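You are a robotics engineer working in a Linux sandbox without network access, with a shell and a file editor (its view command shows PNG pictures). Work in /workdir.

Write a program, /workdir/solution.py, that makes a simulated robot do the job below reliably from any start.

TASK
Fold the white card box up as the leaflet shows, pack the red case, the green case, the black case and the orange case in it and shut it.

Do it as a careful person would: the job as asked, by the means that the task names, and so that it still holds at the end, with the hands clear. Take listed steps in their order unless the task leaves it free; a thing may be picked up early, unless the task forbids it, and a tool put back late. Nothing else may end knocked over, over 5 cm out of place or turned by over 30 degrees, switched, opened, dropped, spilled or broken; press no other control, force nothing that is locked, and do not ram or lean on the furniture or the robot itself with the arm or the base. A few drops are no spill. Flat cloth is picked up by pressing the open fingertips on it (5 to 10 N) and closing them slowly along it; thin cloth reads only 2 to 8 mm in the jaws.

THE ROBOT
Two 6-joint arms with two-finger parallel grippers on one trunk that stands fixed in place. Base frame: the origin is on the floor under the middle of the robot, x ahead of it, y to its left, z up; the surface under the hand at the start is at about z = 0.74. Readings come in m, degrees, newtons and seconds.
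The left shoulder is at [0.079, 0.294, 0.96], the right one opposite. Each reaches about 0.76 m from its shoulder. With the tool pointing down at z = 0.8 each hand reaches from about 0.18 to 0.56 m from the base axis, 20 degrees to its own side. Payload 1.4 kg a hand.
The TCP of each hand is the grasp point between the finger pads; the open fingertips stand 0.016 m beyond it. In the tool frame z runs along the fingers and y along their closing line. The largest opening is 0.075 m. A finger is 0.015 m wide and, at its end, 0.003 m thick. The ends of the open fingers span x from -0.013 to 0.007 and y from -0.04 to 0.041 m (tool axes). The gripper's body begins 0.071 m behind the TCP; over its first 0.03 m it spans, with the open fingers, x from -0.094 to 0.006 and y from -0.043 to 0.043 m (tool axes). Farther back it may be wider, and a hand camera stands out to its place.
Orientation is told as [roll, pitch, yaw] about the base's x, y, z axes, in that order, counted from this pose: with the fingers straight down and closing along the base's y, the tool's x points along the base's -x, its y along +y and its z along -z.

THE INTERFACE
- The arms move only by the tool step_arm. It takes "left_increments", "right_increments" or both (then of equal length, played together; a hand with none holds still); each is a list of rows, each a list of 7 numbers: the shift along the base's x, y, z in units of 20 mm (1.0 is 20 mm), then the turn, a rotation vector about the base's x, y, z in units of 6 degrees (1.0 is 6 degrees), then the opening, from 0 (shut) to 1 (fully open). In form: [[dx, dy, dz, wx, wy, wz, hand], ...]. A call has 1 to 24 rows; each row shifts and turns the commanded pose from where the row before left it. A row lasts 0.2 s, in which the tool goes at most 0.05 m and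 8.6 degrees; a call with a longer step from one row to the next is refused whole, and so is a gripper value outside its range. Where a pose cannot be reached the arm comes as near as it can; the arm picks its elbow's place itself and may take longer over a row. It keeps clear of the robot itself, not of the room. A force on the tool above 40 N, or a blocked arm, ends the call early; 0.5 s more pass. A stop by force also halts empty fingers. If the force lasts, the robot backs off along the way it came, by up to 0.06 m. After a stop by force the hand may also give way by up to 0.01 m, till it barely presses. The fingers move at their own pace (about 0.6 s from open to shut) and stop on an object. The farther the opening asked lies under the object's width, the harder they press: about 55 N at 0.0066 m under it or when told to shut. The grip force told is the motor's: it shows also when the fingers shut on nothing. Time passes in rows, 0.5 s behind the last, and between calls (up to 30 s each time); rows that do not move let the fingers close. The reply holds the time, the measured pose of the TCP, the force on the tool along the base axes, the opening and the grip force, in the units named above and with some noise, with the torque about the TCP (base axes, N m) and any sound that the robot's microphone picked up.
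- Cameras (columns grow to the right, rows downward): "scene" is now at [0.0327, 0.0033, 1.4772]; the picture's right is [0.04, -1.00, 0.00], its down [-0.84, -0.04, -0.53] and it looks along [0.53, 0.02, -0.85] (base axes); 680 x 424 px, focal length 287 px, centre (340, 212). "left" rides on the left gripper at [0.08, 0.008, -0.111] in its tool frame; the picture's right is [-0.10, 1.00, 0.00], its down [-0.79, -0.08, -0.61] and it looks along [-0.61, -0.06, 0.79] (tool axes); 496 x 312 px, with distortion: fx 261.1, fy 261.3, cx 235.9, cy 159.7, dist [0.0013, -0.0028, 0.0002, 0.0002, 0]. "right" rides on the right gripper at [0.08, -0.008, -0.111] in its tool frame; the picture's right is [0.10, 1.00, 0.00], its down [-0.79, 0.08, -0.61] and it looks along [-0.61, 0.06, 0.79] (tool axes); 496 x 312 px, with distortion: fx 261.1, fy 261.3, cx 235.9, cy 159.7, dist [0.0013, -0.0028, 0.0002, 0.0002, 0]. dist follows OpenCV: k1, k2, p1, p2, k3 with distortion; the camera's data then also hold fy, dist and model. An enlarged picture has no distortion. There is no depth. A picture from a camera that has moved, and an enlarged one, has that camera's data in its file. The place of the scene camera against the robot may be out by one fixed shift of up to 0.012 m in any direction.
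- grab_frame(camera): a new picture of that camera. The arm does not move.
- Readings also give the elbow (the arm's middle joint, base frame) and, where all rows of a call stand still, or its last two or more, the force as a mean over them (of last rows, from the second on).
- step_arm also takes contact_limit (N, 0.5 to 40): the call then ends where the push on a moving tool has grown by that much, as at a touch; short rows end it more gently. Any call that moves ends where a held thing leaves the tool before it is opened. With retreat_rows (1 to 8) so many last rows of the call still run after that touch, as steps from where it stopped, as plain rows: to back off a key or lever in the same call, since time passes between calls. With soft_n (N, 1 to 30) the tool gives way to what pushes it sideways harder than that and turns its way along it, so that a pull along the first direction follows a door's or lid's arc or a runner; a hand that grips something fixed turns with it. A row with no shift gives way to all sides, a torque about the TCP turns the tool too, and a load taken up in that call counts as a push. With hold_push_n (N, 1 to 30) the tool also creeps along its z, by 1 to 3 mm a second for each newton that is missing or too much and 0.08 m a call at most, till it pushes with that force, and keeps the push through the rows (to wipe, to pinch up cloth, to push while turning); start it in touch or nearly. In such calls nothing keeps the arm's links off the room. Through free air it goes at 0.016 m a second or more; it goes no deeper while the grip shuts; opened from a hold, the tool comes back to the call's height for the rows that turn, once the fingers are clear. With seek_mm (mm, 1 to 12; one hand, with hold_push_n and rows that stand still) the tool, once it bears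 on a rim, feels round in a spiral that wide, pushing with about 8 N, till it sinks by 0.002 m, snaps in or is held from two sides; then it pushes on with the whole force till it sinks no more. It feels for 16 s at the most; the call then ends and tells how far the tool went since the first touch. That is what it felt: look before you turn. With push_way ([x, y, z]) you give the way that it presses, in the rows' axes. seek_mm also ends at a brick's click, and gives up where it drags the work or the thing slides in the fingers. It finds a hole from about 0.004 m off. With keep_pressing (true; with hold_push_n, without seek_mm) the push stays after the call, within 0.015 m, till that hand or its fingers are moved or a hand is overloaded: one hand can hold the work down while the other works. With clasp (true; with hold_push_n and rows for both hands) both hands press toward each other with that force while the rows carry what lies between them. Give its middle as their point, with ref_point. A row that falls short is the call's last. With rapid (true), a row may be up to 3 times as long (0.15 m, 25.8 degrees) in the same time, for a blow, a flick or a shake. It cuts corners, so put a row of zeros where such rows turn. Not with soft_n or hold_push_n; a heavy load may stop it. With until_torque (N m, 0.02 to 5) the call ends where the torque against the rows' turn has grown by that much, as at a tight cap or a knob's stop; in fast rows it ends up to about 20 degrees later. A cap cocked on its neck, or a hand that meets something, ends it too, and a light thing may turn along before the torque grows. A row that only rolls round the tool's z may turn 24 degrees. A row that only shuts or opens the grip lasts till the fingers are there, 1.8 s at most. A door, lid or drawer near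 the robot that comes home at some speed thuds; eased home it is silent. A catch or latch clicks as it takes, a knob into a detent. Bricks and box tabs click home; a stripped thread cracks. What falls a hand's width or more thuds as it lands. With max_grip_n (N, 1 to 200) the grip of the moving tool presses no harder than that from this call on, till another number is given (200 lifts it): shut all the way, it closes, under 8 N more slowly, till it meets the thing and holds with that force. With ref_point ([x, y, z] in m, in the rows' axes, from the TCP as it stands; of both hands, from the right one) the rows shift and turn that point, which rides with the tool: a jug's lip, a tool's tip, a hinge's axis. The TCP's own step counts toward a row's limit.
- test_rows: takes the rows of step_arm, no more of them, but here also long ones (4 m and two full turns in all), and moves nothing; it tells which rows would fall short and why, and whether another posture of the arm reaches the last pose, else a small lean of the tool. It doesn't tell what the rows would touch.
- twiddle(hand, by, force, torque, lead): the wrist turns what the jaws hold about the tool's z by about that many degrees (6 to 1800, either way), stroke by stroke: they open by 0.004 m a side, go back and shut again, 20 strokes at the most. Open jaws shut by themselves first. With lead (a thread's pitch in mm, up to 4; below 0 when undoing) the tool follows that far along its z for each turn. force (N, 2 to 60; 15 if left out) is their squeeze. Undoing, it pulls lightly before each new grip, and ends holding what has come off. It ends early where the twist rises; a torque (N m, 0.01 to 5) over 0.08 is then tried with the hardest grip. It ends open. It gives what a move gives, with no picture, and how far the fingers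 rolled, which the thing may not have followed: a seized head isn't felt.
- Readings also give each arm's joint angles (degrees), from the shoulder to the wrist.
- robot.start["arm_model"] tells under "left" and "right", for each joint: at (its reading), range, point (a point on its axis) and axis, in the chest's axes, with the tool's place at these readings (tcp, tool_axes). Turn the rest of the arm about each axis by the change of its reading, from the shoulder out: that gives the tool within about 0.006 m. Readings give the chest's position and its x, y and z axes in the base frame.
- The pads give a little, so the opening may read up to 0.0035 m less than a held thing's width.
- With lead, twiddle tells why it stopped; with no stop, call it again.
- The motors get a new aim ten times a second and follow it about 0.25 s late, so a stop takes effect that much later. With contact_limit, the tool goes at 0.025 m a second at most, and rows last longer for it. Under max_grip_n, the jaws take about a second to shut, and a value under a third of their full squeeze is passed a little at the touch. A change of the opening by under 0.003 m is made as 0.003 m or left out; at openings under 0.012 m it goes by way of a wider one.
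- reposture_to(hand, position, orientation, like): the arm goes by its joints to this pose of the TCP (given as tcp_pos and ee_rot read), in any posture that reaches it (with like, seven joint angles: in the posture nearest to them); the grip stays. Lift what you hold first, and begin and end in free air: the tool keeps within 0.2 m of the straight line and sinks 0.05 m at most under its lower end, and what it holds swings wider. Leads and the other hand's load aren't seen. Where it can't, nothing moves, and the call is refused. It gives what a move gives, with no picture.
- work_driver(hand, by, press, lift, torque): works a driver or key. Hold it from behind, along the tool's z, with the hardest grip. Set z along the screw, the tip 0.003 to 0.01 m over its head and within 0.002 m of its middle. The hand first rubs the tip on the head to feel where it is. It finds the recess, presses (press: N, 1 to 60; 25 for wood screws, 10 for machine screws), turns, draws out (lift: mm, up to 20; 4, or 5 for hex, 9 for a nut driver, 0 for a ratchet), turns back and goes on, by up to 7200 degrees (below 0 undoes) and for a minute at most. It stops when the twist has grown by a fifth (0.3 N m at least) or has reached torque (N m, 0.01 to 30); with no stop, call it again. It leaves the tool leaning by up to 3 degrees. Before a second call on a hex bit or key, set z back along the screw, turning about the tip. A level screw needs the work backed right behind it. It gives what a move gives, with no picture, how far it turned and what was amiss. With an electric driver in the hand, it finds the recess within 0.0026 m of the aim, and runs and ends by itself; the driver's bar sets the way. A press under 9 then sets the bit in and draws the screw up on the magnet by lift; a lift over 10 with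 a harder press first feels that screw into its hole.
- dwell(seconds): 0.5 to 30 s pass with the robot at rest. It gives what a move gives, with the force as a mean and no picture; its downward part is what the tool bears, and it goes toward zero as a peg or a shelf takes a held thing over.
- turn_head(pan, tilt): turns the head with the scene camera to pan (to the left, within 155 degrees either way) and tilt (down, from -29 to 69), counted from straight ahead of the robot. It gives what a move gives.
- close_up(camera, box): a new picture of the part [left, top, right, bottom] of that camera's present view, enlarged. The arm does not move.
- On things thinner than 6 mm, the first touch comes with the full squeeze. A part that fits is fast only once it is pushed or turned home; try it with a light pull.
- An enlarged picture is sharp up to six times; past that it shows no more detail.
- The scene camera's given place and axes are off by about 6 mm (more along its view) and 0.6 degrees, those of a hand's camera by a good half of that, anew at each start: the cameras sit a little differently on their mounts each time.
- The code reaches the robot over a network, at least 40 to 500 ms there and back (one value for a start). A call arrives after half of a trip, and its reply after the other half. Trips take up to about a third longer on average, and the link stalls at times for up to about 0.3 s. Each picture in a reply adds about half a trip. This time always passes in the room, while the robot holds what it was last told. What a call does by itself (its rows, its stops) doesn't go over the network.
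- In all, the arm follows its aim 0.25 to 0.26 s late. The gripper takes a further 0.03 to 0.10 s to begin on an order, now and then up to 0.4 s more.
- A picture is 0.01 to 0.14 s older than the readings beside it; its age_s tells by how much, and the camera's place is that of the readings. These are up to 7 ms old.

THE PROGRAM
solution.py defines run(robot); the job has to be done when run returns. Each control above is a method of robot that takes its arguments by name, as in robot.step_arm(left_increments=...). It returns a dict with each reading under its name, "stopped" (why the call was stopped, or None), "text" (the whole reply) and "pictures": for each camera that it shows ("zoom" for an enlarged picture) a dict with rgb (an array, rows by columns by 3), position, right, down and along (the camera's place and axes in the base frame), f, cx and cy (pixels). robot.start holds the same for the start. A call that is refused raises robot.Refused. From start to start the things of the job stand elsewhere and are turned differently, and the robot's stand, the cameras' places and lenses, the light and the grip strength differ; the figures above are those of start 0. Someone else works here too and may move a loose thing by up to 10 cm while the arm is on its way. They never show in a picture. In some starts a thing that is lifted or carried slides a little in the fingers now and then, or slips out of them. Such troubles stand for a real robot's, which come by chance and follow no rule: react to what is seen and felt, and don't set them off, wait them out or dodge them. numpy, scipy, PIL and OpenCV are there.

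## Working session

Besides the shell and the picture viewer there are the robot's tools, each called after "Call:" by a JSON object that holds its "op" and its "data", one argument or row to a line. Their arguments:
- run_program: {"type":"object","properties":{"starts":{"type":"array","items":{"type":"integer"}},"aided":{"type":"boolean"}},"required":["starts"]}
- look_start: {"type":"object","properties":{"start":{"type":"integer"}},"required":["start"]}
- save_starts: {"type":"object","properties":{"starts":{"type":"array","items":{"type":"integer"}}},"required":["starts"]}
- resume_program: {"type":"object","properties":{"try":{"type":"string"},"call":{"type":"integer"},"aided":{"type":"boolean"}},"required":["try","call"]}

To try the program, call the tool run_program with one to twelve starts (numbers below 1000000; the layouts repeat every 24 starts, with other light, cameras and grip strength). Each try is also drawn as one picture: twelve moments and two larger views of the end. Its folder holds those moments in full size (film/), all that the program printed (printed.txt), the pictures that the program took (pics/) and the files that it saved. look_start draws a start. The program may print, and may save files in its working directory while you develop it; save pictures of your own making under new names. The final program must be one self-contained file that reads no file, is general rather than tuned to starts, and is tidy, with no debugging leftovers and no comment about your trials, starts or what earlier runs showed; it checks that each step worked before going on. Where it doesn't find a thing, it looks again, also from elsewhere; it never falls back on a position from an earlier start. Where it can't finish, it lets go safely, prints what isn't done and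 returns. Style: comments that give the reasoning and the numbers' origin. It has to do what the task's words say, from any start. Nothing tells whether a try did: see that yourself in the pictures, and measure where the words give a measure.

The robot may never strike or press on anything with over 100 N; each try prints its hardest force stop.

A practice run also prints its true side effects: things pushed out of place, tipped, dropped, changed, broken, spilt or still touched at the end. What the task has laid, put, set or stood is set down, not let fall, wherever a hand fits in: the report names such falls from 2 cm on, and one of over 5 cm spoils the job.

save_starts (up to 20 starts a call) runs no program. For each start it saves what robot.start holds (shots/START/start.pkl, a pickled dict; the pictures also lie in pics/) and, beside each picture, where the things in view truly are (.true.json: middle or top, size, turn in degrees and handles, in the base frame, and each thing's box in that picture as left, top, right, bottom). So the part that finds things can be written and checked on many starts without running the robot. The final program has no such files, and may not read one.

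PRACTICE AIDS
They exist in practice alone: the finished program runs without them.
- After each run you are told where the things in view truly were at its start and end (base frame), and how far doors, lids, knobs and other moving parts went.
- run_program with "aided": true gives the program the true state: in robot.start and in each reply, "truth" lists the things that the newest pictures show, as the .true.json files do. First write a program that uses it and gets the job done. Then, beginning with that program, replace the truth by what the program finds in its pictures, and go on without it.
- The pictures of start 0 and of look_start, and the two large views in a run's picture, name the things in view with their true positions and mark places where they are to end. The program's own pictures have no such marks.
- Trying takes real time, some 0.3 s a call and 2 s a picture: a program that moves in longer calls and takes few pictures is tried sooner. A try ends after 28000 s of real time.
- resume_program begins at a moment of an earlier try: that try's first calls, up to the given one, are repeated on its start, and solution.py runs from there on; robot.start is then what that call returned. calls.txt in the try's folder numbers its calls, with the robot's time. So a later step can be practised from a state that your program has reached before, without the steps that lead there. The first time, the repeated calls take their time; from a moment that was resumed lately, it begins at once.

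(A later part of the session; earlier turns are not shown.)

```bash
cd /workdir && cat src/c_see.py src/d_model.py
```

```text
# ---------------------------------------------------------------- the box
# Box frame: origin on the table under the middle of the floor, x toward the lid, y to the left,
# z up. The outline is the left half of the flat blank in mm, measured on an enlarged picture.

HALF = np.array([
    (-151.5, 0), (-151.5, 30.2), (-154.6, 32), (-154.6, 63), (-151.5, 65.5), (-151.5, 80.8), (-111.5, 84),
    (-104.7, 84), (-104.7, 87), (-58.5, 87), (-58.5, 90), (-113, 90), (-113, 117.8), (-93.3, 127.5),
    (-58.5, 127.5), (-58.5, 129.5), (58.5, 129.5), (58.5, 127.5), (89, 127.5), (108.8, 117.6), (108.8, 90),
    (58.5, 90), (58.5, 86.5), (104.7, 86.5), (104.7, 82.5), (111.5, 82.5), (112.3, 88.7), (116.5, 95.2),
    (125, 103), (135.5, 109.8), (149, 116.6), (197, 116.6), (210.3, 82.5), (216.5, 82.5), (216.5, 77.3),
    (251.3, 65), (251.3, 0)]) / 1000
OUTLINE = np.vstack([HALF, (HALF * [1, -1])[-2:0:-1]])
CARD = 0.003      # height of the flat card's upper face


def rim_points(polygon, step=0.004, shortest=0.008, trim=0.003):
    """Points along a polygon's sides, and the outward normals there."""
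    x, y = polygon.T
    sense = np.sign(np.sum(x * np.roll(y, -1) - y * np.roll(x, -1)))
    points, normals = [], []
    for a, b in zip(polygon, np.roll(polygon, -1, 0)):
        length = np.linalg.norm(b - a)
        if length >= shortest:
            t = (b - a) / length
            for s in np.linspace(trim, length - trim, int((length - 2 * trim) / step) + 1):
                points.append(a + t * s)
                normals.append(sense * np.array([t[1], -t[0]]))
    return np.array(points), np.array(normals)


def blank_rim():
    """The blank's rim against the table, without the narrow slits beside the ears."""
    p, n = rim_points(OUTLINE)
    keep = ~((abs(abs(p[:, 1]) - 0.088) < 0.004) & (abs(n[:, 1]) > 0.9) & (p[:, 0] < 0.11))
    return np.c_[p, np.full(len(p), CARD)][keep], np.c_[n, np.zeros(len(n))][keep]


class Frame:
    """A place and turn on the table, or base above it."""

    def __init__(self, x, y, yaw, base=0.0):
        self.x, self.y, self.yaw, self.base = x, y, wrap(yaw), base
        self.origin, self.R = np.array([x, y, TABLE + base]), rot_z(yaw)

    def __call__(self, *point):
        return self.origin + np.asarray(point[0] if len(point) == 1 else point, float) @ self.R.T

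    def local(self, point):
        return (np.asarray(point) - self.origin) @ self.R

    def toward(self, other, shift, spin):
        """So many shares of the way and of the turn to another frame."""
        return Frame(self.x + shift * (other.x - self.x), self.y + shift * (other.y - self.y), self.yaw + spin * wrap(other.yaw - self.yaw))

    def distance(self, other):
        """Shift and turn in one measure: how far points 0.12 m from the origin go at most."""
        return np.hypot(other.x - self.x, other.y - self.y) + 0.12 * abs(wrap(other.yaw - self.yaw))

    def __repr__(self):  #dev
        return f"({self.x:.4f}, {self.y:.4f}, {deg(self.yaw):.1f})"  #dev


# ---------------------------------------------------------------- pictures

class View:
    """A picture and the camera that took it."""

    def __init__(self, picture):
        self.rgb = picture["rgb"]
        self.smooth = cv2.GaussianBlur(self.rgb.astype(np.float32), (0, 0), 0.7)
        self.place = np.array(picture["position"], float)
        u, _, v = np.linalg.svd(np.array([picture["right"], picture["down"], picture["along"]]).T)
        self.axes = u @ v
        self.f = np.array([picture["f"], picture.get("fy", picture["f"])])
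        self.centre = np.array([picture["cx"], picture["cy"]])
        self.dist = picture.get("dist")

    def pixel(self, points, place=None, axes=None):
        d = (np.asarray(points) - (self.place if place is None else place)) @ (self.axes if axes is None else axes)
        depth = np.maximum(d[..., 2], 1e-3)
        x, y = d[..., 0] / depth, d[..., 1] / depth
        if self.dist is not None:
            k1, k2, p1, p2, k3 = self.dist
            r = np.minimum(x * x + y * y, 2.0)
            g = 1 + r * (k1 + r * (k2 + r * k3))
            x, y = x * g + 2 * p1 * x * y + p2 * (r + 2 * x * x), y * g + p1 * (r + 2 * y * y) + 2 * p2 * x * y
        return np.stack([x, y], -1) * self.f + self.centre

    def ground(self, points, z):
        """Where the rays through these points meet a level plane."""
        rays = np.asarray(points) - self.place
        return self.place + rays * ((z - self.place[2]) / rays[..., 2:])

    def inside(self, uv, border=4):
        return ((uv > border) & (uv < np.array(self.rgb.shape[1::-1]) - border)).all(-1)

    def colour(self, uv):
        uv = (uv - 0.5).astype(np.float32)
        return cv2.remap(self.smooth, uv[..., 0], uv[..., 1], cv2.INTER_LINEAR)

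    def top_view(self, x, y, z):
        """The picture laid on a level grid; what lies outside it is black."""
        X, Y = np.meshgrid(x, y, indexing="ij")
        return self.colour(self.pixel(np.stack([X, Y, np.full_like(X, z)], -1)))

    def rim(self, points, normals, reach):
        """Seek the step from card to table across each rim point: found?, pixel, pixel normal."""
        uv = self.pixel(points)
        along = self.pixel(points + 0.001 * np.cross(normals, [0, 0, 1.0])) - uv
        n = along[:, ::-1] * [1, -1]
        n /= np.linalg.norm(n, axis=1)[:, None] + 1e-9
        n *= np.sign((n * (self.pixel(points + 0.001 * normals) - uv)).sum(1))[:, None]
        t = np.arange(-reach - 3, reach + 3.01, 0.5)
        profile = self.colour(uv[:, None] + n[:, None] * t[None, :, None])
        drop = np.zeros(profile.shape[:2])
        drop[:, 2:-2] = profile[:, :-4, 0] - profile[:, 4:, 0]
        valid = drop * (blueness(np.roll(profile, -6, 1)) > 0.12)
        valid[:, :6] = valid[:, -6:] = 0
        k, i = np.clip(valid.argmax(1), 1, len(t) - 2), np.arange(len(uv))
        a, b, c = drop[i, k - 1], drop[i, k], drop[i, k + 1]
        peak = t[k] + 0.5 * np.clip(0.5 * (a - c) / np.minimum(a - 2 * b + c, -1e-6), -1, 1)
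        return self.inside(uv) & (valid[i, k] > 12), uv + n * peak[:, None], n


def blueness(rgb):
    """About 0.35 on the blue table and near 0 on card, arms and walls."""
    return (rgb[..., 2] - rgb[..., 0]) / (rgb[..., 2] + rgb[..., 0] + 10)


def fit_rim(view, frame, reaches):
    """Move the view's camera till the blank's rim fits; gives the number of points that agree."""
    points, normals = blank_rim()
    points, normals = frame(points), normals @ frame.R.T
    for reach in reaches:
        found, uv, n = view.rim(points, normals, reach)
        if found.sum() < 30:
            return 0

        def misses(x):
            seen = view.pixel(points[found], view.place + x[:3], turn(x[3:]) @ view.axes)
            return np.r_[((seen - uv[found]) * n[found]).sum(1), x[:3] / 0.02, x[3:] / 0.1]

        fit = least_squares(misses, np.zeros(6), loss="cauchy", f_scale=max(0.4, reach / 6), x_scale=0.01)
        view.place, view.axes = view.place + fit.x[:3], turn(fit.x[3:]) @ view.axes
    view.spread = np.linalg.inv(fit.jac.T @ fit.jac) * 0.4 ** 2
    return int((abs(fit.fun[:-6]) < 0.7).sum())


def fit_camera(view, frame):
    """The view with its camera where the blank shows it to be, or None. A hand may be turned by
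    6 degrees against its reading, so the fit starts from several sides."""
    best = (80, None)
    for nudge in rad([(0, 0, 0), (4, 0, 0), (-4, 0, 0), (0, 4, 0), (0, -4, 0), (0, 0, 6), (0, 0, -6)]):
        trial = copy(view)
        trial.axes = view.axes @ turn(nudge)
        count = fit_rim(trial, frame, (24, 14, 8, 4, 3))
        if count > best[0] and np.linalg.norm(trial.place - view.place) < 0.045:
            best = (count, trial)
        if best[0] > 140:
            break
    log('  rim', best[0])  #dev
    return best[1]


def finger_apex(view, guess):
    """The outermost point of a dark fingertip that stands before the white card."""
    scale = view.f[0] / 261
    x0, y0 = np.maximum(guess - 26 * scale, 0).astype(int)
    x1, y1 = (guess + 26 * scale).astype(int)
    grey = cv2.resize(view.smooth[y0:y1, x0:x1].mean(2), None, fx=4, fy=4, interpolation=cv2.INTER_CUBIC)
    dark, light = np.percentile(grey, [3, 70])
    parts, _ = ndi.label(grey < (dark + light) / 2)
    rows, columns = np.nonzero(parts == np.bincount(parts[-1], minlength=2)[1:].argmax() + 1)
    if len(rows) == 0 or light < 1.6 * dark:
        return None
    return np.array([x0 + (columns[rows < rows.min() + 6 * scale].mean() + 0.5) / 4, y0 + rows.min() / 4])


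# ---------------------------------------------------------------- the box's panels
# Each panel: parent, middle of its crease, the way it extends from there, and its outline when
# flat (mm). The creases lie in the middle of the card's thickness.

def mirrored(half):
    return half + [(u, -v) for u, v in half[::-1]]


def box_panels():
    panels = {
        "floor": (None, (0, 0), (1, 0), mirrored([(-61.5, 86.5), (61.5, 86.5)])),
        "front wall": ("floor", (-61.5, 0), (-1, 0), mirrored([(-104.5, 87), (-61.5, 87)])),
        "wall top": ("front wall", (-104.5, 0), (-1, 0), mirrored([(-111.5, 84), (-104.5, 84)])),
        "inner wall": ("wall top", (-111.5, 0), (-1, 0), mirrored([(-151.5, 80.8), (-111.5, 84)])),
        "back wall": ("floor", (61.5, 0), (1, 0), mirrored([(61.5, 86.5), (104.5, 86.5)])),
        "lid": ("back wall", (104.5, 0), (1, 0), mirrored([(104.5, 82.5), (216.5, 82.5)])),
        "flap": ("lid", (216.5, 0), (1, 0), mirrored([(216.5, 77.3), (251.3, 65)]))}
    for name, s in SIDE.items():
        for part, (parent, crease, out, outline) in {
            "side": ("floor", (0, 86.5), (0, 1), [(-58.5, 86.5), (-58.5, 129.5), (58.5, 129.5), (58.5, 86.5)]),
            "front ear": (name + " side", (-58.5, 108.7), (-1, 0),
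                          [(-58.5, 90), (-113, 90), (-113, 117.8), (-93.3, 127.5), (-58.5, 127.5)]),
            "back ear": (name + " side", (58.5, 108.7), (1, 0),
                         [(58.5, 127.5), (89, 127.5), (108.8, 117.6), (108.8, 90), (58.5, 90)]),
            "wing": ("lid", (173, 82.5), (0, 1), [(111.5, 82.5), (116.5, 95.2), (125, 103), (135.5, 109.8),
                                                  (149, 116.6), (197, 116.6), (210.3, 82.5)])}.items():
            flip = np.array([1, s])
            panels[f"{name} {part}"] = (parent, crease * flip, out * flip, outline * flip)
    return {name: (parent, np.r_[crease, 1.5] / 1000, np.r_[out, 0.0], np.c_[outline, np.full(len(outline), 1.5)] / 1000)
            for name, (parent, crease, out, outline) in panels.items()}


PANELS = box_panels()
SIDES = ("left side", "right side")
# Once its tabs are in their slots, the front wall holds these panels square.
LOCKED = dict.fromkeys(SIDES + ("left front ear", "right front ear", "front wall", "wall top", "inner wall"), 90.0)


def family(name):
    """A panel and all that hang on it."""
    return [name] + [n for child in PANELS if PANELS[child][0] == name for n in family(child)]


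def folding(name, angles):
    """Turn and shift that take a panel from the flat blank to its place at these crease angles."""
    parent, crease, out, _ = PANELS[name]
    if parent is None:
        return np.eye(3), np.zeros(3)
    R, t = folding(parent, angles)
    bend = turn(np.cross(out, [0, 0, 1.0]) * rad(angles.get(name, 0)))
    return R @ bend, R @ (crease - bend @ crease) + t


def folded(name, points, angles):
    R, t = folding(name, angles)
    return points @ R.T + t


EDGES = {name: np.insert(rim_points(panel[3][:, :2], 0.008, 0.004, 0)[0], 2, CARD / 2, axis=1) for name, panel in PANELS.items()}


def extent(angles, leave=()):
    """Points along the panels' edges, in the box frame."""
    return np.vstack([folded(name, points, angles) for name, points in EDGES.items() if name not in leave])


def standing_edges(angles, leave=()):
    points = extent(angles, leave)
    return points[points[:, 2] > 0.006]
```

```bash
cd /workdir && cat src/a_kin.py src/b_move.py
```

```text
"""Fold the white card box as its leaflet shows, pack the four cases in it and shut it.

The leaflet's order is: sides up, ears in, front wall up and rolled in till its tabs click, the
lid's wings and flap, then the lid. One hand holds the card on the table while the other folds.

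Three ideas carry the program:
- The flat blank's outline is known, so it is the target that calibrates the cameras and the arms.
- The arms are soft and have no force sensor. A waypoint therefore names a place and a push, and
  a model of the joints' springs gives the command that yields both.
- Card springs back and things get moved. After each action a model of the box is fitted to a new
  picture, and the next action is the first step which that picture shows to be undone.

Lengths are in metres, forces in newtons, and the angles of panels and of the tool in degrees.
"""
import re
from collections import Counter, namedtuple
from contextlib import suppress
from copy import copy
from itertools import product

import cv2
import numpy as np
from scipy import ndimage as ndi
from scipy.optimize import least_squares
from scipy.spatial import KDTree
from scipy.spatial.transform import Rotation

rad, deg = np.radians, np.degrees
HANDS = ("left", "right")
SIDE = {"left": 1, "right": -1}
TABLE = 0.74        # height of the table's top, as the task gives it


class Trouble(Exception):
    """A step that could not be done."""


class Moved(Trouble):
    """A thing is no longer where it was seen."""


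# ---------------------------------------------------------------- geometry

def rot_x(a):
    c, s = np.cos(a), np.sin(a)
    return np.array([[1, 0, 0], [0, c, -s], [0, s, c]])


def rot_y(a):
    c, s = np.cos(a), np.sin(a)
    return np.array([[c, 0, s], [0, 1, 0], [-s, 0, c]])


def rot_z(a):
    c, s = np.cos(a), np.sin(a)
    return np.array([[c, -s, 0], [s, c, 0], [0, 0, 1]])


def turn(vector):
    return cv2.Rodrigues(np.asarray(vector, float))[0]


def turn_vector(R):
    return Rotation.from_matrix(R).as_rotvec()


def unit(v):
    return np.asarray(v, float) / np.linalg.norm(v)


def wrap(a, period=2 * np.pi):
    return (a + period / 2) % period - period / 2


DOWN = np.diag([-1.0, 1.0, -1.0])


def from_angles(roll, pitch, yaw):
    """Tool axes for an orientation as the readings give it."""
    return rot_z(rad(yaw)) @ rot_y(rad(pitch)) @ rot_x(rad(roll)) @ DOWN


# ---------------------------------------------------------------- the arms
# Link lengths and joint ranges are those of robot.start["arm_model"], without its idle third
# joint. Poses in this program are those of the middle of the fingers' end, not of the TCP.

LOW = rad([-148, -88, 2, -88, 2, -118])
HIGH = rad([173, 118, 175, 88, 178, 118])
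LEVEL = np.array([[0.0, 0, 1], [0, 1, 0], [-1, 0, 0]])   # tool axes of the straight wrist
TIP = np.array([0.001, 0, 0.016])                        # the fingers' end, from the TCP
WRIST = np.array([0.045, 0, 0.1823])                     # the fingers' end, from the wrist
GAP = 0.075                                              # the largest opening


def chain(hand, q):
    """Points and axes of the six joints, then place and axes of the fingers' end."""
    s = SIDE[hand]
    R1 = rot_z(-s * q[0])
    R2 = R1 @ rot_y(q[1])
    R3 = R2 @ rot_y(q[2] - np.pi / 2)
    R4 = R3 @ rot_y(q[3])
    R5 = R4 @ rot_z(s * (q[4] - np.pi / 2))
    R = R5 @ rot_x(-s * q[5]) @ LEVEL
    points = np.cumsum([[0.06, 0.3 * s, 0.96], R1 @ [0.02, 0, 0], R2 @ [0, 0, 0.264],
                        R3 @ [0.245, 0, 0.06], R4 @ [0.074, 0, 0], [0, 0, 0]], axis=0)
    axes = np.array([[0, 0, -s], R1[:, 1], R1[:, 1], R1[:, 1], s * R4[:, 2], -s * R5[:, 0]])
    return points, axes, points[5] + R @ WRIST, R


def forward(hand, q):
    return chain(hand, q)[2:]


def inverse(hand, p, R):
    """Joint angles with the elbow up, or None where the arm is too short."""
    s = SIDE[hand]
    w = p - R @ WRIST - [0.06, 0.3 * s, 0.96]
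    swing = np.arctan2(w[1], w[0])
    M = rot_z(-swing) @ R @ LEVEL.T
    pitch = np.arctan2(-M[2, 0], M[0, 0])
    out, up = np.hypot(w[0], w[1]) - 0.02 - 0.074 * np.cos(pitch), w[2] + 0.074 * np.sin(pitch)
    upper, fore = 0.264, np.hypot(0.245, 0.06)
    c = (out ** 2 + up ** 2 - upper ** 2 - fore ** 2) / (2 * upper * fore)
    if abs(c) > 1:
        return None
    bend = np.arccos(c)
    shoulder = np.arctan2(out, up) - np.arctan2(fore * np.sin(bend), upper + fore * c)
    elbow = bend + np.arctan2(0.06, 0.245)
    return np.array([-s * swing, shoulder, elbow, pitch - shoulder - elbow + np.pi / 2,
                     np.pi / 2 + s * np.arcsin(np.clip(M[1, 0], -1, 1)),
                     -s * np.arctan2(-M[1, 2], M[1, 1])])


def sag(hand, q):
    """The two wrist hinges give 0.8 degrees per N m under the gripper's weight."""
    points, axes, _, R = chain(hand, q)
    out = np.zeros(6)
    for j in (3, 4):
        lever = 1.05 * (points[5] - points[j]) + 0.7 * 0.07 * R[:, 2]   # 1.05 kg, of which 0.7 kg lie 7 cm down the tool
        out[j] = rad(0.8) * axes[j] @ np.cross(lever, [0, 0, -9.81])
    return out


# ---------------------------------------------------------------- motion

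STIFFNESS = np.array([80.0, 80, 80, 10, 10, 10])        # N m per radian, from pressing on a table
GIVE = rad([0, 0, 0, 0.8, 0.8, 0.8])                    # per N m: what the wrist gives unread
SOFTEST = 180                                           # N per m, across the tool
FRICTION = rad([0.25, 0.62, 0.40, 0.25, 0.35, 0.35])    # how far a moving joint trails its command


class Way:
    """A waypoint: place and axes of the fingers' end, opening (m), push on the work (N)."""

    def __init__(self, p=None, R=None, gap=None, push=(0, 0, 0)):
        self.p = None if p is None else np.array(p, float)
        self.R, self.gap, self.push = R, gap, np.array(push, float)

    def after(self, last):
        return Way(last.p if self.p is None else self.p, last.R if self.R is None else self.R,
                   last.gap if self.gap is None else self.gap, self.push)

    def toward(self, other, t):
        return Way(self.p + t * (other.p - self.p), turn(t * turn_vector(other.R @ self.R.T)) @ self.R,
                   self.gap + t * (other.gap - self.gap), self.push + t * (other.push - self.push))

    def moved(self, *shift):
        return Way(self.p + np.ravel(shift), self.R, self.gap)


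def dense(ways, step):
    """The same path with its waypoints about step (m) apart."""
    far = np.r_[0, np.cumsum([np.linalg.norm(b.p - a.p) for a, b in zip(ways, ways[1:])])]
    at = np.interp(np.linspace(0, far[-1], int(far[-1] / step) + 2), far, np.arange(len(ways)))
    return [ways[i].toward(ways[i + 1], t - i) for t, i in zip(at, np.minimum(at.astype(int), len(ways) - 2))]


def bending(hand, q, push):
    """How far the command must lie beyond the joints for this push."""
    points, axes, p, _ = chain(hand, q)
    return np.cross(axes, p - points) @ push * (1 / STIFFNESS + GIVE)


class Arm:
    """One arm: where it truly is, and the commands that bring it to a true pose."""

    def __init__(self, hand, reply):
        self.hand = hand
        self.offset = np.zeros(6)      # true joint angles less their readings
        self.shift = np.zeros(3)       # true place of the arm's foot less the nominal one
        self.droop = np.zeros(6)       # readings less commands, apart from friction
        self.read(reply)
        self.restart(self.told)

    def read(self, reply):
        R = from_angles(*reply[self.hand + "_ee_rot"])
        self.told = (np.array(reply[self.hand + "_tcp_pos"]) + R @ TIP, R)
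        self.q = inverse(self.hand, *self.told)
        if self.q is None:
            self.q = rad(np.delete(reply[self.hand + "_joint angles"], 2))
        self.gap = reply[self.hand + "_opening"]
        # A grip on something thicker than doubled card is a grip on a case.
        self.laden = reply[self.hand + "_grip_force"] > 12 and self.gap > 0.014
        self.force = np.array(reply[self.hand + "_wrist_force"])  #dev

    def restart(self, command):
        """Go on from where the arm is, with this pose as the robot's present command."""
        q = inverse(self.hand, *command)
        self.command, self.q_command = command, self.q.copy() if q is None else q
        self.q_aim, self.way = self.q.copy(), np.zeros(6)   # the readings aimed at; which way each joint last turned
        self.goal = Way(*self.pose(), min(self.gap, GAP))

    def without(self, rows):
        """The command as it stands if these last rows have not been carried out."""
        p, R = self.command
        tcp = p - R @ TIP
        for row in rows[::-1]:
            tcp, R = tcp - 0.02 * row[:3], turn(-rad(6) * row[3:6]) @ R
        return tcp + R @ TIP, R

    def true(self, q):
        """The true pose at these readings of the joints."""
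        p, R = forward(self.hand, q + self.offset)
        return p + self.shift, R

    def joints(self, p, R):
        """The readings of the joints at this true pose, or None."""
        q = inverse(self.hand, p - self.shift, R)
        return None if q is None else q - self.offset

    def spare(self, p, R):
        """Degrees left to the nearest joint limit; a nearly straight elbow counts as one."""
        q = self.joints(p, R)
        return -90.0 if q is None else deg(min((q - LOW).min(), (HIGH - q).min(), q[2] - rad(22)))

    def pose(self):
        """Where the fingers are now; the joints' lag behind their command tells the load on the wrist."""
        torque = STIFFNESS * (self.q - self.q_command - self.droop + self.way * FRICTION)
        return self.true(self.q + sag(self.hand, self.q) + GIVE * torque)

    def reading_for(self, p, R):
        """The readings that put the sagging hand at this pose."""
        if self.spare(p, R) < -3:
            raise Trouble(f"the {self.hand} hand can't reach {np.round(p, 3)}")
        q = self.joints(p, R)
        return q - sag(self.hand, q + self.offset)

    def row(self, goal):
        """The row that leads on to goal, with friction and the wanted push allowed for."""
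        q = self.reading_for(goal.p, goal.R)
        self.way = np.clip(self.way + (q - self.q_aim) / rad(0.15), -1, 1)
        self.q_aim, self.goal = q, goal
        return self.row_to(q + self.way * FRICTION - self.droop + bending(self.hand, q, goal.push))

    def row_to(self, q):
        """The row, in its units of 20 mm and 6 degrees, that takes the command to these joint angles."""
        self.q_command = np.clip(q, LOW + 0.005, HIGH - 0.005)
        (p0, R0), (p, R) = self.command, forward(self.hand, self.q_command)
        self.command = (p, R)
        shift, spin = (p - R @ TIP) - (p0 - R0 @ TIP), turn_vector(R @ R0.T)
        return [*(shift / 0.02).tolist(), *(deg(spin) / 6).tolist(), float(np.clip(self.goal.gap / GAP, 0, 1))]

    def trial_rows(self, ways, shift):
        """The rows for these waypoints, with nothing changed in the arm's state."""
        twin = copy(self)
        return [twin.row(Way(w.p + shift, w.R, w.gap, w.push)) for w in ways]

    def miss(self):
        return self.pose()[0] - self.goal.p


def number_after(words, text):
    found = re.search(words + r" (\d+\.?\d*)", text)
    return float(found.group(1)) if found else 1.0


class Body:
    """Both arms, moved together along waypoints."""

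    def __init__(self, robot):
        self.robot = robot
        self.arm = {h: Arm(h, robot.start) for h in HANDS}
        self.clicked = False    # the front wall's tabs have been heard to go home
        self.adrift = set()     # hands whose command is no longer known exactly

    def send(self, rows, carrying=False, **options):
        """One row a step for each hand; gives the number of steps done, which is less after a harmless stop."""
        pieces, steps = {h: [] for h in rows}, []
        for i, step in enumerate(np.array(list(rows.values())).swapaxes(0, 1)):
            # A row may go 2.5 units and turn 1.43, and a call may have 24 rows.
            count = int((np.linalg.norm(step[:, :6].reshape(-1, 2, 3), axis=2) / [2.4, 1.4]).max()) + 1
            for h, row in zip(rows, step):
                pieces[h] += [[*(row[:6] / count).tolist(), float(row[6])]] * count
            steps += [i] * count
        size = int(np.ceil(len(steps) / np.ceil(len(steps) / 24)))
        for i in range(0, len(steps), size):
            reply = self.robot.step_arm(**{h + "_increments": r[i:i + size] for h, r in pieces.items()}, **options)
            for arm in self.arm.values():
                arm.read(reply)
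            self.clicked |= bool(re.search("heard.*click", reply["text"]))
            stop = reply["stopped"] or "; ".join(re.findall(".*out of reach.*", reply["text"]))
            if stop:
                last = min(i + int(number_after("row", stop)), len(steps)) - 1
                self.take_stop(stop, {h: np.array(r[last:]) for h, r in pieces.items()}, carrying)
                return steps[last] + ("out of reach" in stop)
        return steps[-1] + 1

    def take_stop(self, stop, left_over, carrying):
        """Follow the robot's command after a call that ended early, and judge whether the move may go on.

        A row that falls short leaves the command where it got to. A little of that does no harm, since
        the command lies well beyond the work to make the soft arm push. Any other stop sets both hands'
        commands to the poses that are read. Card that slides between the fingers makes such a stop, as
        a lost load does, and does no harm either.
        """
        log("STOP", stop[:150]); stop_info(self, stop)  #dev
        if "out of reach" in stop:
            short = number_after("short by", stop)
            for h, rows in left_over.items():
                rows[0] *= min(short / (0.02 * np.linalg.norm(rows[0, :3]) + 1e-6), 1) * (f"{h} hand" in stop)
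                self.arm[h].restart(self.arm[h].without(rows))
            harmless = short <= 0.012
        else:
            for arm in self.arm.values():
                arm.restart(arm.told)
            harmless = "left the tool" in stop and not carrying
        self.adrift = set(HANDS)
        if not harmless:
            raise Trouble(f"a move was cut short: {stop}")

    def swing_to(self, hand, way):
        """Let the robot find its own way through free air. Unlike rows, which are relative, this sets the command anew."""
        arm = copy(self.arm[hand])
        arm.row(way)
        p, R = arm.command
        angles = Rotation.from_matrix(R @ DOWN).as_euler("xyz", degrees=True)
        with suppress(self.robot.Refused):
            arm.read(self.robot.reposture_to(hand=hand, position=(p - R @ TIP).tolist(), orientation=angles.tolist(),
                                             like=np.insert(deg(arm.q_command), 2, 0).tolist()))
            self.arm[hand] = arm
            self.adrift.discard(hand)
            log('   realigned', hand, (arm.miss() * 1000).round(), deg(arm.droop))  #dev

    def move(self, paths, step=0.015, spin=5.0, rest=0, **options):
        """Straight lines through each hand's waypoints, step (m) and spin (degrees) a row at most."""
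        paths = {h: [p] if isinstance(p, Way) else p for h, p in paths.items()}
        last = {h: self.arm[h].goal for h in paths}
        goals = {h: [] for h in paths}
        for i in range(max(map(len, paths.values()))):
            ends = {h: p[i].after(last[h]) if i < len(p) else last[h] for h, p in paths.items()}
            count = max(max(np.linalg.norm(e.p - last[h].p) / step,
                            deg(np.linalg.norm(turn_vector(e.R @ last[h].R.T))) / spin,
                            np.linalg.norm(e.push - last[h].push) / 3,
                            abs(e.gap - last[h].gap) / 0.025, 1) for h, e in ends.items())
            count = int(np.ceil(count - 1e-6))
            for h, e in ends.items():
                goals[h] += [last[h].toward(e, (k + 1) / count) for k in range(count)]
            last = ends
        for h in paths:
            for g in goals[h]:
                self.arm[h].reading_for(g.p, g.R)
        goals = {h: g + g[-1:] * rest for h, g in goals.items()}
        ends = {h: last.get(h, self.arm[h].goal) for h in HANDS}
        for _ in range(12):
            done = self.send({h: [self.arm[h].row(g) for g in ways] for h, ways in goals.items()}, **options)
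            count = max(map(len, goals.values())) - done
            if count == 0:
                for h in goals:
                    self.arm[h].goal = ends[h]
                return
            goals = {h: goals[h][done:] if h in goals else [ends[h]] * count for h in HANDS}
        raise Trouble("a move was cut short again and again")

    def travel(self, paths, **options):
        """A brisk move through free air; the miss at its end tells how the arm droops."""
        self.move(paths, step=0.03, spin=6.0, **options)
        for h in paths:
            arm = self.arm[h]
            arm.droop += 0.35 * np.clip(arm.q - arm.q_aim, -0.03, 0.03)

    def follow(self, hand, ways, most=2.2, backing=None):
        """Creep along close waypoints against a load that is known only roughly.

        Each step aims just beyond where the finger has got to, and its lag or lead corrects the
        push, so the soft arm never winds up far enough to shoot ahead.
        """
        arm, places = self.arm[hand], np.array([w.p for w in ways])
        ahead = [unit(d) for d in np.gradient(places, axis=0)]
        expected = [max(w.push @ d, 1.0) for w, d in zip(ways, ahead)]
        here, more = 0, 0.0
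        self.move({hand: ways[0]}, step=0.004)
        for _ in range(2 * len(ways) + 10):
            way, direction, size = ways[here + 1], ahead[here + 1], expected[here + 1]
            # Friction between pad and card, 0.55 at best, limits how steeply an added push can lift.
            extra = np.r_[direction[:2], min(direction[2], 0.55 * np.hypot(*direction[:2]))]
            goals = {hand: Way(way.p, way.R, way.gap, way.push + more * (extra / (extra @ direction) if more > 0 else direction))}
            if backing:
                goals.update(backing(goals[hand]))
            self.move(goals)
            self.trace(hand, 2)  #dev
            more = max(more - SOFTEST * arm.miss() @ direction, -size)
            distance = np.linalg.norm(places - arm.pose()[0], axis=1)
            here = distance.argmin()
            if here == len(ways) - 1:
                return True
            if distance[here] > 0.014 or more + size > most * max(expected):
                break
        return False

    def settle(self, hands, within=0.0015, tries=3):
        """Take up what is left of the miss, in free air."""
        for _ in range(tries):
            rows = {}
            for h in hands:
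                arm = self.arm[h]
                if np.linalg.norm(arm.miss()) > within:
                    error = arm.q_aim - arm.q
                    way = np.where(abs(error) > rad(0.2), np.sign(error), arm.way)
                    q = arm.q_command + np.where(way * arm.way < 0, (way - arm.way) * FRICTION * 0.8, 0)
                    arm.way = way
                    rows[h] = [arm.row_to(q + np.where(abs(error) > rad(0.12), 0.8 * error, 0))]
            if not rows:
                return
            self.send(rows)
```

```bash
cd /workdir && cat src/e_sight.py src/f_eyes.py
```

```text
# ---------------------------------------------------------------- seeing the box

def facets(name):
    """Corners, middles, outward normals and kinds (1 white, 2 brown cut edge) of a flat panel's facets."""
    outline, up = PANELS[name][3], np.array([0, 0, CARD / 2])
    creases = [PANELS[n][1:3] for n in PANELS if n != "floor" and name in (n, PANELS[n][0])]
    found = [(outline + s * up, s * unit(up), 1) for s in (1, -1)]
    for a, b in zip(outline, np.roll(outline, -1, 0)):
        normal = unit(np.cross(b - a, up))
        creased = any(abs((a - middle) @ out) + abs((b - middle) @ out) < 0.001 for middle, out in creases)
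        found.append((np.array([a + up, b + up, b - up, a - up]), normal * np.sign(normal @ (a - outline.mean(0))), 2 - creased))
    corners, normals, kinds = zip(*found)
    starts = np.cumsum([0] + [len(c) for c in corners])
    return np.vstack(corners), starts, np.array([c.mean(0) for c in corners]), np.array(normals), kinds


FACETS = {name: facets(name) for name in PANELS}


def draw_box(shape, eye, to_pixel, box, angles):
    """Paint the facets that face the eye, the lowest first, which is near enough from above."""
    canvas, found = np.zeros(shape, np.uint8), []
    for name, (corners, starts, middles, normals, kinds) in FACETS.items():
        R, t = folding(name, angles)
        middles, uv = middles @ R.T + t, np.round(to_pixel(box(corners @ R.T + t)) * 16).astype(np.int32)
        for i in np.nonzero(((box.local(eye) - middles) * (normals @ R.T)).sum(1) > 0)[0]:
            found.append((middles[i, 2], uv[starts[i]:starts[i + 1]], kinds[i]))
    for _, uv, kind in sorted(found, key=lambda facet: facet[0]):
        cv2.fillConvexPoly(canvas, uv, kind, shift=4)
    return canvas


def grown(mask, pixels):
    return cv2.dilate(mask.astype(np.uint8), cv2.getStructuringElement(cv2.MORPH_ELLIPSE, (2 * pixels + 1,) * 2))


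def search_box(view, angles):
    """Slide and turn the box's outline over a top view: card inside it, table around it."""
    cell, half = 0.004, 72
    x, y = np.arange(-0.1, 1.0, cell), np.arange(-0.7, 0.7, cell)
    top = view.top_view(x, y, TABLE + CARD)
    table = blueness(top) > 0.17
    seen = (~table & (top[..., 0] > 2.0 * view.table_colour[0])).astype(np.float32) - table
    best = (-1, None)
    for yaw in rad(np.arange(0, 360, 3)):
        box = Frame(0.42, 0, yaw)
        shape = draw_box((2 * half + 1,) * 2, view.place,
                         lambda p: (view.ground(p, TABLE + CARD) - box.origin)[:, 1::-1] / cell + half, box, angles) > 0
        ring, band = grown(shape, 3) * ~shape, grown(~shape, 3) * shape
        pattern = (0.2 * shape / shape.sum() + 0.4 * band / band.sum() - 0.4 * ring / ring.sum()).astype(np.float32)
        _, score, _, (j, i) = cv2.minMaxLoc(cv2.matchTemplate(seen, pattern, cv2.TM_CCORR))
        if score > best[0]:
            best = (score, Frame(x[i + half], y[j + half], yaw))
    return best[1]


def align(difference, x, steps, blurs):
    """Gauss-Newton steps that shrink a blurred difference between a drawing and a picture.

    A number that changes nothing in the drawing keeps its value.
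    """
    def blurred(x, blur):
        layers = cv2.resize(difference(x).astype(np.float32), None, fx=0.5, fy=0.5, interpolation=cv2.INTER_AREA)
        return cv2.GaussianBlur(layers, (0, 0), blur).ravel()

    for blur in blurs:
        moves = np.diag(steps) * blur * 0.7
        J = np.array([blurred(x + d, blur) - blurred(x - d, blur) for d in moves]) / 2
        x = x - np.clip(np.linalg.solve(J @ J.T + 0.3 * np.eye(len(x)), J @ blurred(x, blur)), -3, 3) @ moves
    return x


class Sight:
    """A picture sorted into table, white card and brown cut edges, and the box that explains it."""

    def __init__(self, view):
        self.view, blue, red = view, blueness(view.smooth), view.smooth[..., 0]
        table, card = blueness(view.table_colour), np.median(blue[red >= np.percentile(red, 92)])
        self.table = np.clip((blue - card) / (table - card) * 3 - 1, 0, 1) * (view.smooth[..., 2] > view.smooth[..., 1])
        warm = cv2.GaussianBlur(np.maximum(card - blue, 0), (0, 0), 1)
        thin = cv2.morphologyEx(warm, cv2.MORPH_TOPHAT, cv2.getStructuringElement(cv2.MORPH_ELLIPSE, (11, 11)))
        self.brown = np.clip(thin / 0.1, 0, 1)
        bright = np.clip(red / view.table_colour[0] - 1.3, 0, 1)
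        self.white = bright * (1 - self.table) * np.clip(1.5 - abs(blue - card) / 0.1, 0, 1)

    def drawing(self, box, angles):
        return draw_box(self.table.shape, self.view.place, lambda p: self.view.pixel(p) - 0.5, box, angles)

    def score(self, box, angles):
        kinds = self.drawing(box, angles)
        return (self.white - self.table)[kinds == 1].sum() + (4 * self.brown - self.table)[kinds == 2].sum()

    def misfit(self, box, angles):
        """Table inside the outline and card just outside it, in pixels for each pixel of its length."""
        shape = self.drawing(box, angles) > 0
        inside, around = grown(~shape, 2) == 0, grown(shape, 12) > grown(shape, 2)
        length = max((grown(shape, 1) > shape).sum(), 1)
        return self.table[inside].sum() / length, self.white[around].sum() / length

    def refine(self, box, angles, free, blurs):
        # Other things say nothing about the outline, and a cut edge doesn't look brown beside the table.
        known = np.clip(self.table + self.white + self.brown, 0, 1)
        inland = 1.5 * (1 - cv2.dilate(self.table, np.ones((7, 7))))

        def difference(x):
            kinds = self.drawing(Frame(*x[:3]), {**angles, **dict(zip(free, x[3:]))})
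            return np.dstack([known * ((kinds == 0) - self.table), inland * ((kinds == 2) - self.brown)])

        x = align(difference, np.r_[box.x, box.y, box.yaw, [angles.get(name, 0) for name in free]],
                  [0.001, 0.001, 0.008] + [2.0] * len(free), blurs)
        return Frame(*x[:3]), {**angles, **dict(zip(free, np.maximum(x[3:], 0)))}

    def match(self, box, guesses, free):
        for blurs in ((5, 5, 3), (3, 2, 2)):
            angles = max(guesses, key=lambda guess: self.score(box, guess))
            box, angles = self.refine(box, angles, free if blurs[0] < 5 else [], blurs)
        return self.refine(box, angles, free, (2, 1, 1, 1))

    def fit(self, box, guesses, free):
        """Place and angles, from the likeliest guess at the angles; if that leaves a doubt, from each in turn."""
        best = self.match(box, guesses, free)
        for guess in guesses[1:]:
            if not 0.25 < sum(self.misfit(*best)) < 20:
                break
            best = max(best, self.match(box, [guess], free), key=lambda fit: self.score(*fit))
        return best


# ---------------------------------------------------------------- seeing the cases
# Colours as shares of red, green and blue, once the picture is balanced on the table's colour.

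CASE, CASE_HEIGHT = 0.038, 0.018
TABLE_COLOUR = np.array([0.29, 0.41, 0.57])
SHARES = {"red": (0.585, 0.205, 0.21), "green": (0.24, 0.47, 0.29), "black": (0.33, 0.33, 0.34), "orange": (0.53, 0.315, 0.155)}
CUBE = np.array([(x, y, z) for z in (1, 0) for x, y in ((-.5, -.5), (-.5, .5), (.5, .5), (.5, -.5))])


class Case(Frame):
    """A case that lies flat, or stands on a narrow face."""

    def __init__(self, x, y, yaw, base=0.0, standing=False):
        super().__init__(x, y, yaw, base)
        self.standing, self.period = standing, np.pi if standing else np.pi / 2
        self.corners = self(CUBE * ((CASE_HEIGHT, CASE, CASE) if standing else (CASE, CASE, CASE_HEIGHT)))

    def rim(self):
        """Points round its top."""
        return np.insert(rim_points(self.corners[:4, :2], 0.006, 0.004, 0)[0], 2, self.corners[0, 2], axis=1)


def likeness(rgb, table_colour, name, tint=0.0, dark=1.22):
    """From 0 to 1, how much each pixel looks like this case; its sides take a tint from the table.

    The black case shares its hue with the card, so its channels must also add up to less than dark.
    """
    rgb = rgb / table_colour * TABLE_COLOUR
    total = rgb.sum(-1) + 1e-3
    off, bluer = rgb / total[..., None] - SHARES[name], TABLE_COLOUR / TABLE_COLOUR.sum() - SHARES[name]
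    off = np.linalg.norm(off - np.clip(off @ bluer / (bluer @ bluer), -tint / 2, tint)[..., None] * bluer, axis=-1)
    return np.clip(2.2 - off / 0.035, 0, 1) * (np.clip(5.5 - 5 * total / dark, 0, 1) if name == "black" else 1)


def search_case(view, name, front):
    """The middles of the likeliest patches of this colour and of a case's size, beyond the table's front edge."""
    cell, found = 0.002, []
    x, y = np.arange(front - 0.005, 0.9, cell), np.arange(-0.54, 0.54, cell)
    like = likeness(view.top_view(x, y, TABLE + 0.012), view.table_colour, name)
    radius = np.hypot(*np.mgrid[-18:19, -18:19]) * cell
    disc, ring = radius < 0.018, (radius > 0.03) & (radius < 0.036)
    match = cv2.filter2D(like.astype(np.float32), -1, disc / disc.sum() - 1.2 * ring / ring.sum(), borderType=cv2.BORDER_CONSTANT)
    for _ in range(5):
        _, score, _, (j, i) = cv2.minMaxLoc(match)
        if score > 0.3:
            found.append((x[i], y[j], TABLE))
        cv2.circle(match, (j, i), 16, 0, -1)
    return np.reshape(found, (-1, 3))


def fit_case(view, name, guess):
    """The place and turn of a case, or None if it isn't about where it is guessed to be."""
    def drawing(x):
        hull = cv2.convexHull(np.round((view.pixel(Case(*x, guess.base, guess.standing).corners) - 0.5) * 16).astype(np.int32))
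        return cv2.fillConvexPoly(np.zeros(view.rgb.shape[:2], np.uint8), hull, 1, shift=4)

    # The gold print is filled in, and what lies over 25 mm from the expected outline is left out.
    # In the box the black case's channels add up to 0.65, those of the darkest card to 0.85.
    size = np.linalg.norm(view.pixel(guess(0.001, 0, 0)) - view.pixel(guess(0, 0.001, 0))) / np.sqrt(2)
    x = np.array([guess.x, guess.y, guess.yaw])
    like = likeness(view.smooth, view.table_colour, name, 0.25, 0.79 if guess.base else 1.22) * grown(drawing(x), int(25 * size))
    parts, count = ndi.label(ndi.binary_fill_holes(cv2.morphologyEx(like, cv2.MORPH_CLOSE, np.ones((int(3 * size) | 1,) * 2)) > 0.5))
    if count == 0:
        return None
    patch = (parts == np.argmax(ndi.sum(drawing(x), parts, range(1, count + 1))) + 1).astype(np.float32)
    x = align(lambda x: drawing(x) - patch, x, [0.001, 0.001, 1e-6], (6, 6, 4))
    x[2] = min(np.arange(0, guess.period, rad(10)), key=lambda yaw: abs(drawing([*x[:2], yaw]) - patch).sum())
    x = align(lambda x: drawing(x) - patch, x, [0.001, 0.001, 0.04], (3, 2, 1, 1))
    wrong = abs(drawing(x) - patch).sum() / max(drawing(x).sum(), 1)
    log('    fit', name, 'standing' * guess.standing, Frame(*x), round(wrong, 2))  #dev
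    x[2] = guess.yaw + wrap(x[2] - guess.yaw, guess.period)
    return Case(*x, guess.base, guess.standing) if wrong < 0.22 and drawing(x).any() else None


def see_again(view, name, case, least):
    """A case near its known place. Where a wall or a finger spoils its outline, the right colour on this share of its top will do."""
    top = np.array(list(product(np.linspace(0.13, 0.87, 7), repeat=2))) @ (case.corners[[1, 3]] - case.corners[0]) + case.corners[0]
    share = likeness(view.colour(view.pixel(top)[None]), view.table_colour, name, 0.25).mean()
    log('    share', round(share, 2))  #dev
    return fit_case(view, name, case) or (case if share > least else None)


def off_middle(view, name, middle, along):
    """How far a case's top lies from where its middle should be, along a level line that leads away from the camera.

    The far edge tells. Blurred, it looks 3 +- 1.5 mm lower than it is, which counts the more the flatter the view.
    """
    steps, ray = np.arange(0, 0.04, 0.001), middle - view.place
    points = middle - [0, 0, 0.003] + np.outer(steps, along) + np.outer([-0.006, 0, 0.006], np.cross(along, [0, 0, 1]))[:, None]
    like = likeness(view.colour(view.pixel(points)), view.table_colour, name, 0.25, 1.0)
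    off, doubt = steps[np.cumsum(like.mean(0) - 0.2).argmax()] - CASE / 2, 0.0015 * abs(ray @ along / ray[2])
    return np.sign(off) * np.clip(abs(off) - doubt, 0, 0.012) if like.mean() > 0.05 else 0.0


# ---------------------------------------------------------------- seeing what else is there

def bare_table(view, x, y):
    """The cells of a grid that show the table: the largest blue patch."""
    top = view.top_view(x, y, TABLE)
    parts, _ = ndi.label((blueness(top) > 0.15) & (top[..., 2] > top[..., 1]))
    if not parts.any():
        raise Trouble("the table is not to be seen")
    return parts == np.bincount(parts[parts > 0]).argmax()


def table_ends(view):
    """How far the table reaches on each hand's side. A wall may stand there."""
    x, y = np.arange(0.2, 0.8, 0.005), np.arange(-0.8, 0.8, 0.005)
    y = y[bare_table(view, x, y).sum(0) > 10]
    return {h: (y * SIDE[h]).max(initial=0.45) for h in HANDS}


class Surroundings:
    """Where the table is bare or holds only the box and the cases, and what stands on the rest."""

    CELL = 0.005

    def __init__(self, view, box, angles, cases):
        x, y = np.arange(0.05, 0.95, self.CELL), np.arange(-0.62, 0.62, self.CELL)
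        self.corner = np.array([x[0], y[0]])

        def cell(points):
            return (view.ground(points, TABLE)[:, :2] - self.corner)[:, ::-1] / self.CELL

        table = bare_table(view, x, y)
        ours = draw_box(table.shape, view.place, cell, box, angles)
        for case in cases:
            cv2.circle(ours, tuple(cell(case.corners).mean(0).round().astype(int).tolist()), 6, 1, -1)
        bare = table | (grown(ours, 3) > 0)
        self.front = x[np.argmax(table[:, abs(y) < 0.4].mean(1) > 0.25)]
        bare[x < self.front + 0.015] = True
        taken = cv2.morphologyEx(1 - bare.astype(np.uint8), cv2.MORPH_OPEN, np.ones((2, 2))) > 0
        self.free = ndi.distance_transform_edt(~taken) * self.CELL
        # A thing can be no taller than its picture allows: the point above its rim must be taken too.
        rim = np.argwhere(taken & (grown(~taken, 1) > 0))[::2] * self.CELL + self.corner
        points = np.vstack([np.c_[rim, np.full(len(rim), TABLE + z)] for z in (0.008, 0.03, 0.055, 0.08, 0.11)])
        self.points = points[(self.clearance(view.ground(points, TABLE)) < 0.004) & (abs(points[:, 1] + 0.02) < 0.48) & (points[:, 0] < 0.82)]

    def clearance(self, points):
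        i, j = ((np.atleast_2d(points)[:, :2] - self.corner) / self.CELL).T
        return ndi.map_coordinates(self.free, [i, j], order=1)


# ---------------------------------------------------------------- cameras and their calibration

APEX = np.array([[0.006, 0.0385, -0.0005], [0.006, -0.0385, -0.0005]])   # open fingertips in a hand picture


class Eyes(Body):
    """The body with its cameras."""

    def __init__(self, robot):
        super().__init__(robot)
        self.mount = {}
        for h in HANDS:
            view, (p, R) = View(robot.start["pictures"][h]), self.arm[h].told
            self.mount[h] = ((view.place - p) @ R, R.T @ view.axes)
        self.scene_error = np.zeros(6)
        self.overview = None
        self.table_colour = {camera: 255 * TABLE_COLOUR for camera in HANDS + ("scene",)}

    def look(self, camera, box=None):
        """A new picture, or an enlarged part of one, with its camera where it truly is."""
        if box is None:
            view = View(self.robot.grab_frame(camera=camera)["pictures"][camera])
        else:
            view = View(self.robot.close_up(camera=camera, box=[int(b) for b in box])["pictures"]["zoom"])
        # Colours are judged against the table's; a picture without table takes that camera's last one.
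        table = view.smooth[(blueness(view.smooth) > 0.2) & (view.smooth[..., 2] > view.smooth[..., 1])]
        if len(table) > 3000:
            self.table_colour[camera] = np.median(table, axis=0)
        view.table_colour = self.table_colour[camera]
        if camera == "scene":
            view.place, view.axes = view.place + self.scene_error[:3], turn(self.scene_error[3:]) @ view.axes
            if box is None:
                self.overview = view
        else:
            p, R = self.arm[camera].pose()
            view.place, view.axes = p + R @ self.mount[camera][0], R @ self.mount[camera][1]
        return view

    def look_at(self, points, border=6):
        """An enlarged scene picture that holds these points."""
        uv = self.overview.pixel(np.atleast_2d(points))
        size = np.array(self.overview.rgb.shape[1::-1])
        middle, half = (uv.min(0) + uv.max(0)) / 2, (uv.max(0) - uv.min(0)) / 2 + border
        half = size * np.clip((half / size).max(), 1 / 12, 0.5)
        middle = np.clip(middle, half, size - half)
        return self.look("scene", np.r_[middle - half, middle + half])

    def see_fingertips(self, hand, view, blank):
        """The directions to both open fingertips in a hand's camera, if they stand before white card."""
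        expected = (APEX - self.mount[hand][0]) @ self.mount[hand][1]
        behind = blank.local(view.ground(view.place + expected @ view.axes.T, TABLE))
        if min(cv2.pointPolygonTest(OUTLINE.astype(np.float32), tuple(p[:2]), True) for p in behind) < 0.015:
            return None
        view = self.look(hand, (140, 100, 340, 225))
        expected = expected[:, :2] / expected[:, 2:]
        found = [finger_apex(view, uv) for uv in expected * view.f + view.centre]
        if any(uv is None for uv in found):
            return None
        found = (np.array(found) - view.centre) / view.f
        return found if abs(np.diff(found - expected, axis=0)).max() < 0.03 else None

    def solve_calibration(self, shots, tips, scene, fitted, blank):
        """Joint offsets, arm feet and camera mounts that fit the views of the blank; gives its true place.

        Each shot holds a hand's joint angles and the view fitted to the blank at its presumed
        place; scene is the head's view as told, and fitted the same one fitted to the blank.
        """
        def model(h, x):
            """The offsets turn a hand by degrees, yet at mid-reach its fingertips lie within
            millimetres of their reading: the arm's foot is shifted to match."""
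            q = inverse(h, np.array([0.35, 0.3 * SIDE[h], 0.85]), DOWN)
            (a, A), (b, B) = forward(h, q), forward(h, q + x[:6])
            return x[:6], x[6:9] + (a - A @ TIP) - (b - B @ TIP), self.mount[h][0] + x[9:12], turn(x[12:]) @ self.mount[h][1]

        def miss(place, axes, view, box):
            return np.r_[place - box(blank.local(view.place)), turn_vector(axes @ (box.R @ blank.R.T @ view.axes).T)]

        def misses(x):
            box, out = Frame(*x[36:]), []
            models = {h: model(h, part) for h, part in zip(HANDS, x[:30].reshape(2, 15))}
            for (h, q, view), weight in zip(shots, weights):
                offset, shift, eye, eye_axes = models[h]
                p, R = forward(h, q + offset + sag(h, q))
                out.append(weight @ miss(p + shift + R @ eye, R @ eye_axes, view, box))
            out.append(sureness(fitted.spread) @ miss(scene.place + x[30:33], turn(x[33:36]) @ scene.axes, fitted, box))
            for h in HANDS:
                if tips[h]:
                    d = (APEX - models[h][2]) @ models[h][3]
                    out.append((d[:, :2] / d[:, 2:] - np.median(tips[h], axis=0)).ravel() / 0.002)
            return np.r_[np.concatenate(out), x[:36] / np.r_[usual, usual, np.full(3, 0.008), np.full(3, 0.01)]]

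        # The usual sizes of these errors, in radians and metres.
        usual = np.r_[rad([0.4, 0.4, 0.4, 2.5, 2.5, 2.5]), 0.002, 0.002, 0.002, 0.0025, 0.0025, 0.004, np.full(3, 0.005)]
        weights = [sureness(view.spread + joint_play(h, q, view.place)) for h, q, view in shots]
        fit = least_squares(misses, np.r_[np.zeros(36), blank.x, blank.y, blank.yaw], loss="soft_l1", f_scale=2, x_scale=0.01)
        sizes = np.linalg.norm(fit.fun[:6 * len(shots)].reshape(-1, 6), axis=1)
        log('cal', sizes, {h: len(t) for h, t in tips.items()})  #dev
        if sizes.max() > 9 and len(shots) > 6:
            return self.solve_calibration(shots[:sizes.argmax()] + shots[sizes.argmax() + 1:], tips, scene, fitted, blank)
        for h, part in zip(HANDS, fit.x[:30].reshape(2, 15)):
            arm = self.arm[h]
            arm.offset, arm.shift, *self.mount[h] = model(h, part)
            arm.goal = Way(*arm.pose(), arm.goal.gap)
            log('  ', deg(arm.offset), arm.shift * 1000, part[9:12] * 1000)  #dev
        self.scene_error = self.scene_error + fit.x[30:36]
        log('   scene', self.scene_error[:3] * 1000, deg(self.scene_error[3:]), fit.fun[6 * len(shots):][:6])  #dev
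        return Frame(*fit.x[36:])


def joint_play(hand, q, place):
    """The spread of a hand camera's pose that comes from the play of the joints."""
    points, axes, _, _ = chain(hand, q)
    play = np.c_[np.cross(axes, place - points), axes].T * rad([0.15, 0.08, 0.08, 0.1, 0.1, 0.1])
    return play @ play.T + np.diag([3e-4] * 3 + [1e-3] * 3) ** 2


def sureness(spread):
    return np.linalg.cholesky(np.linalg.inv(spread)).T
```

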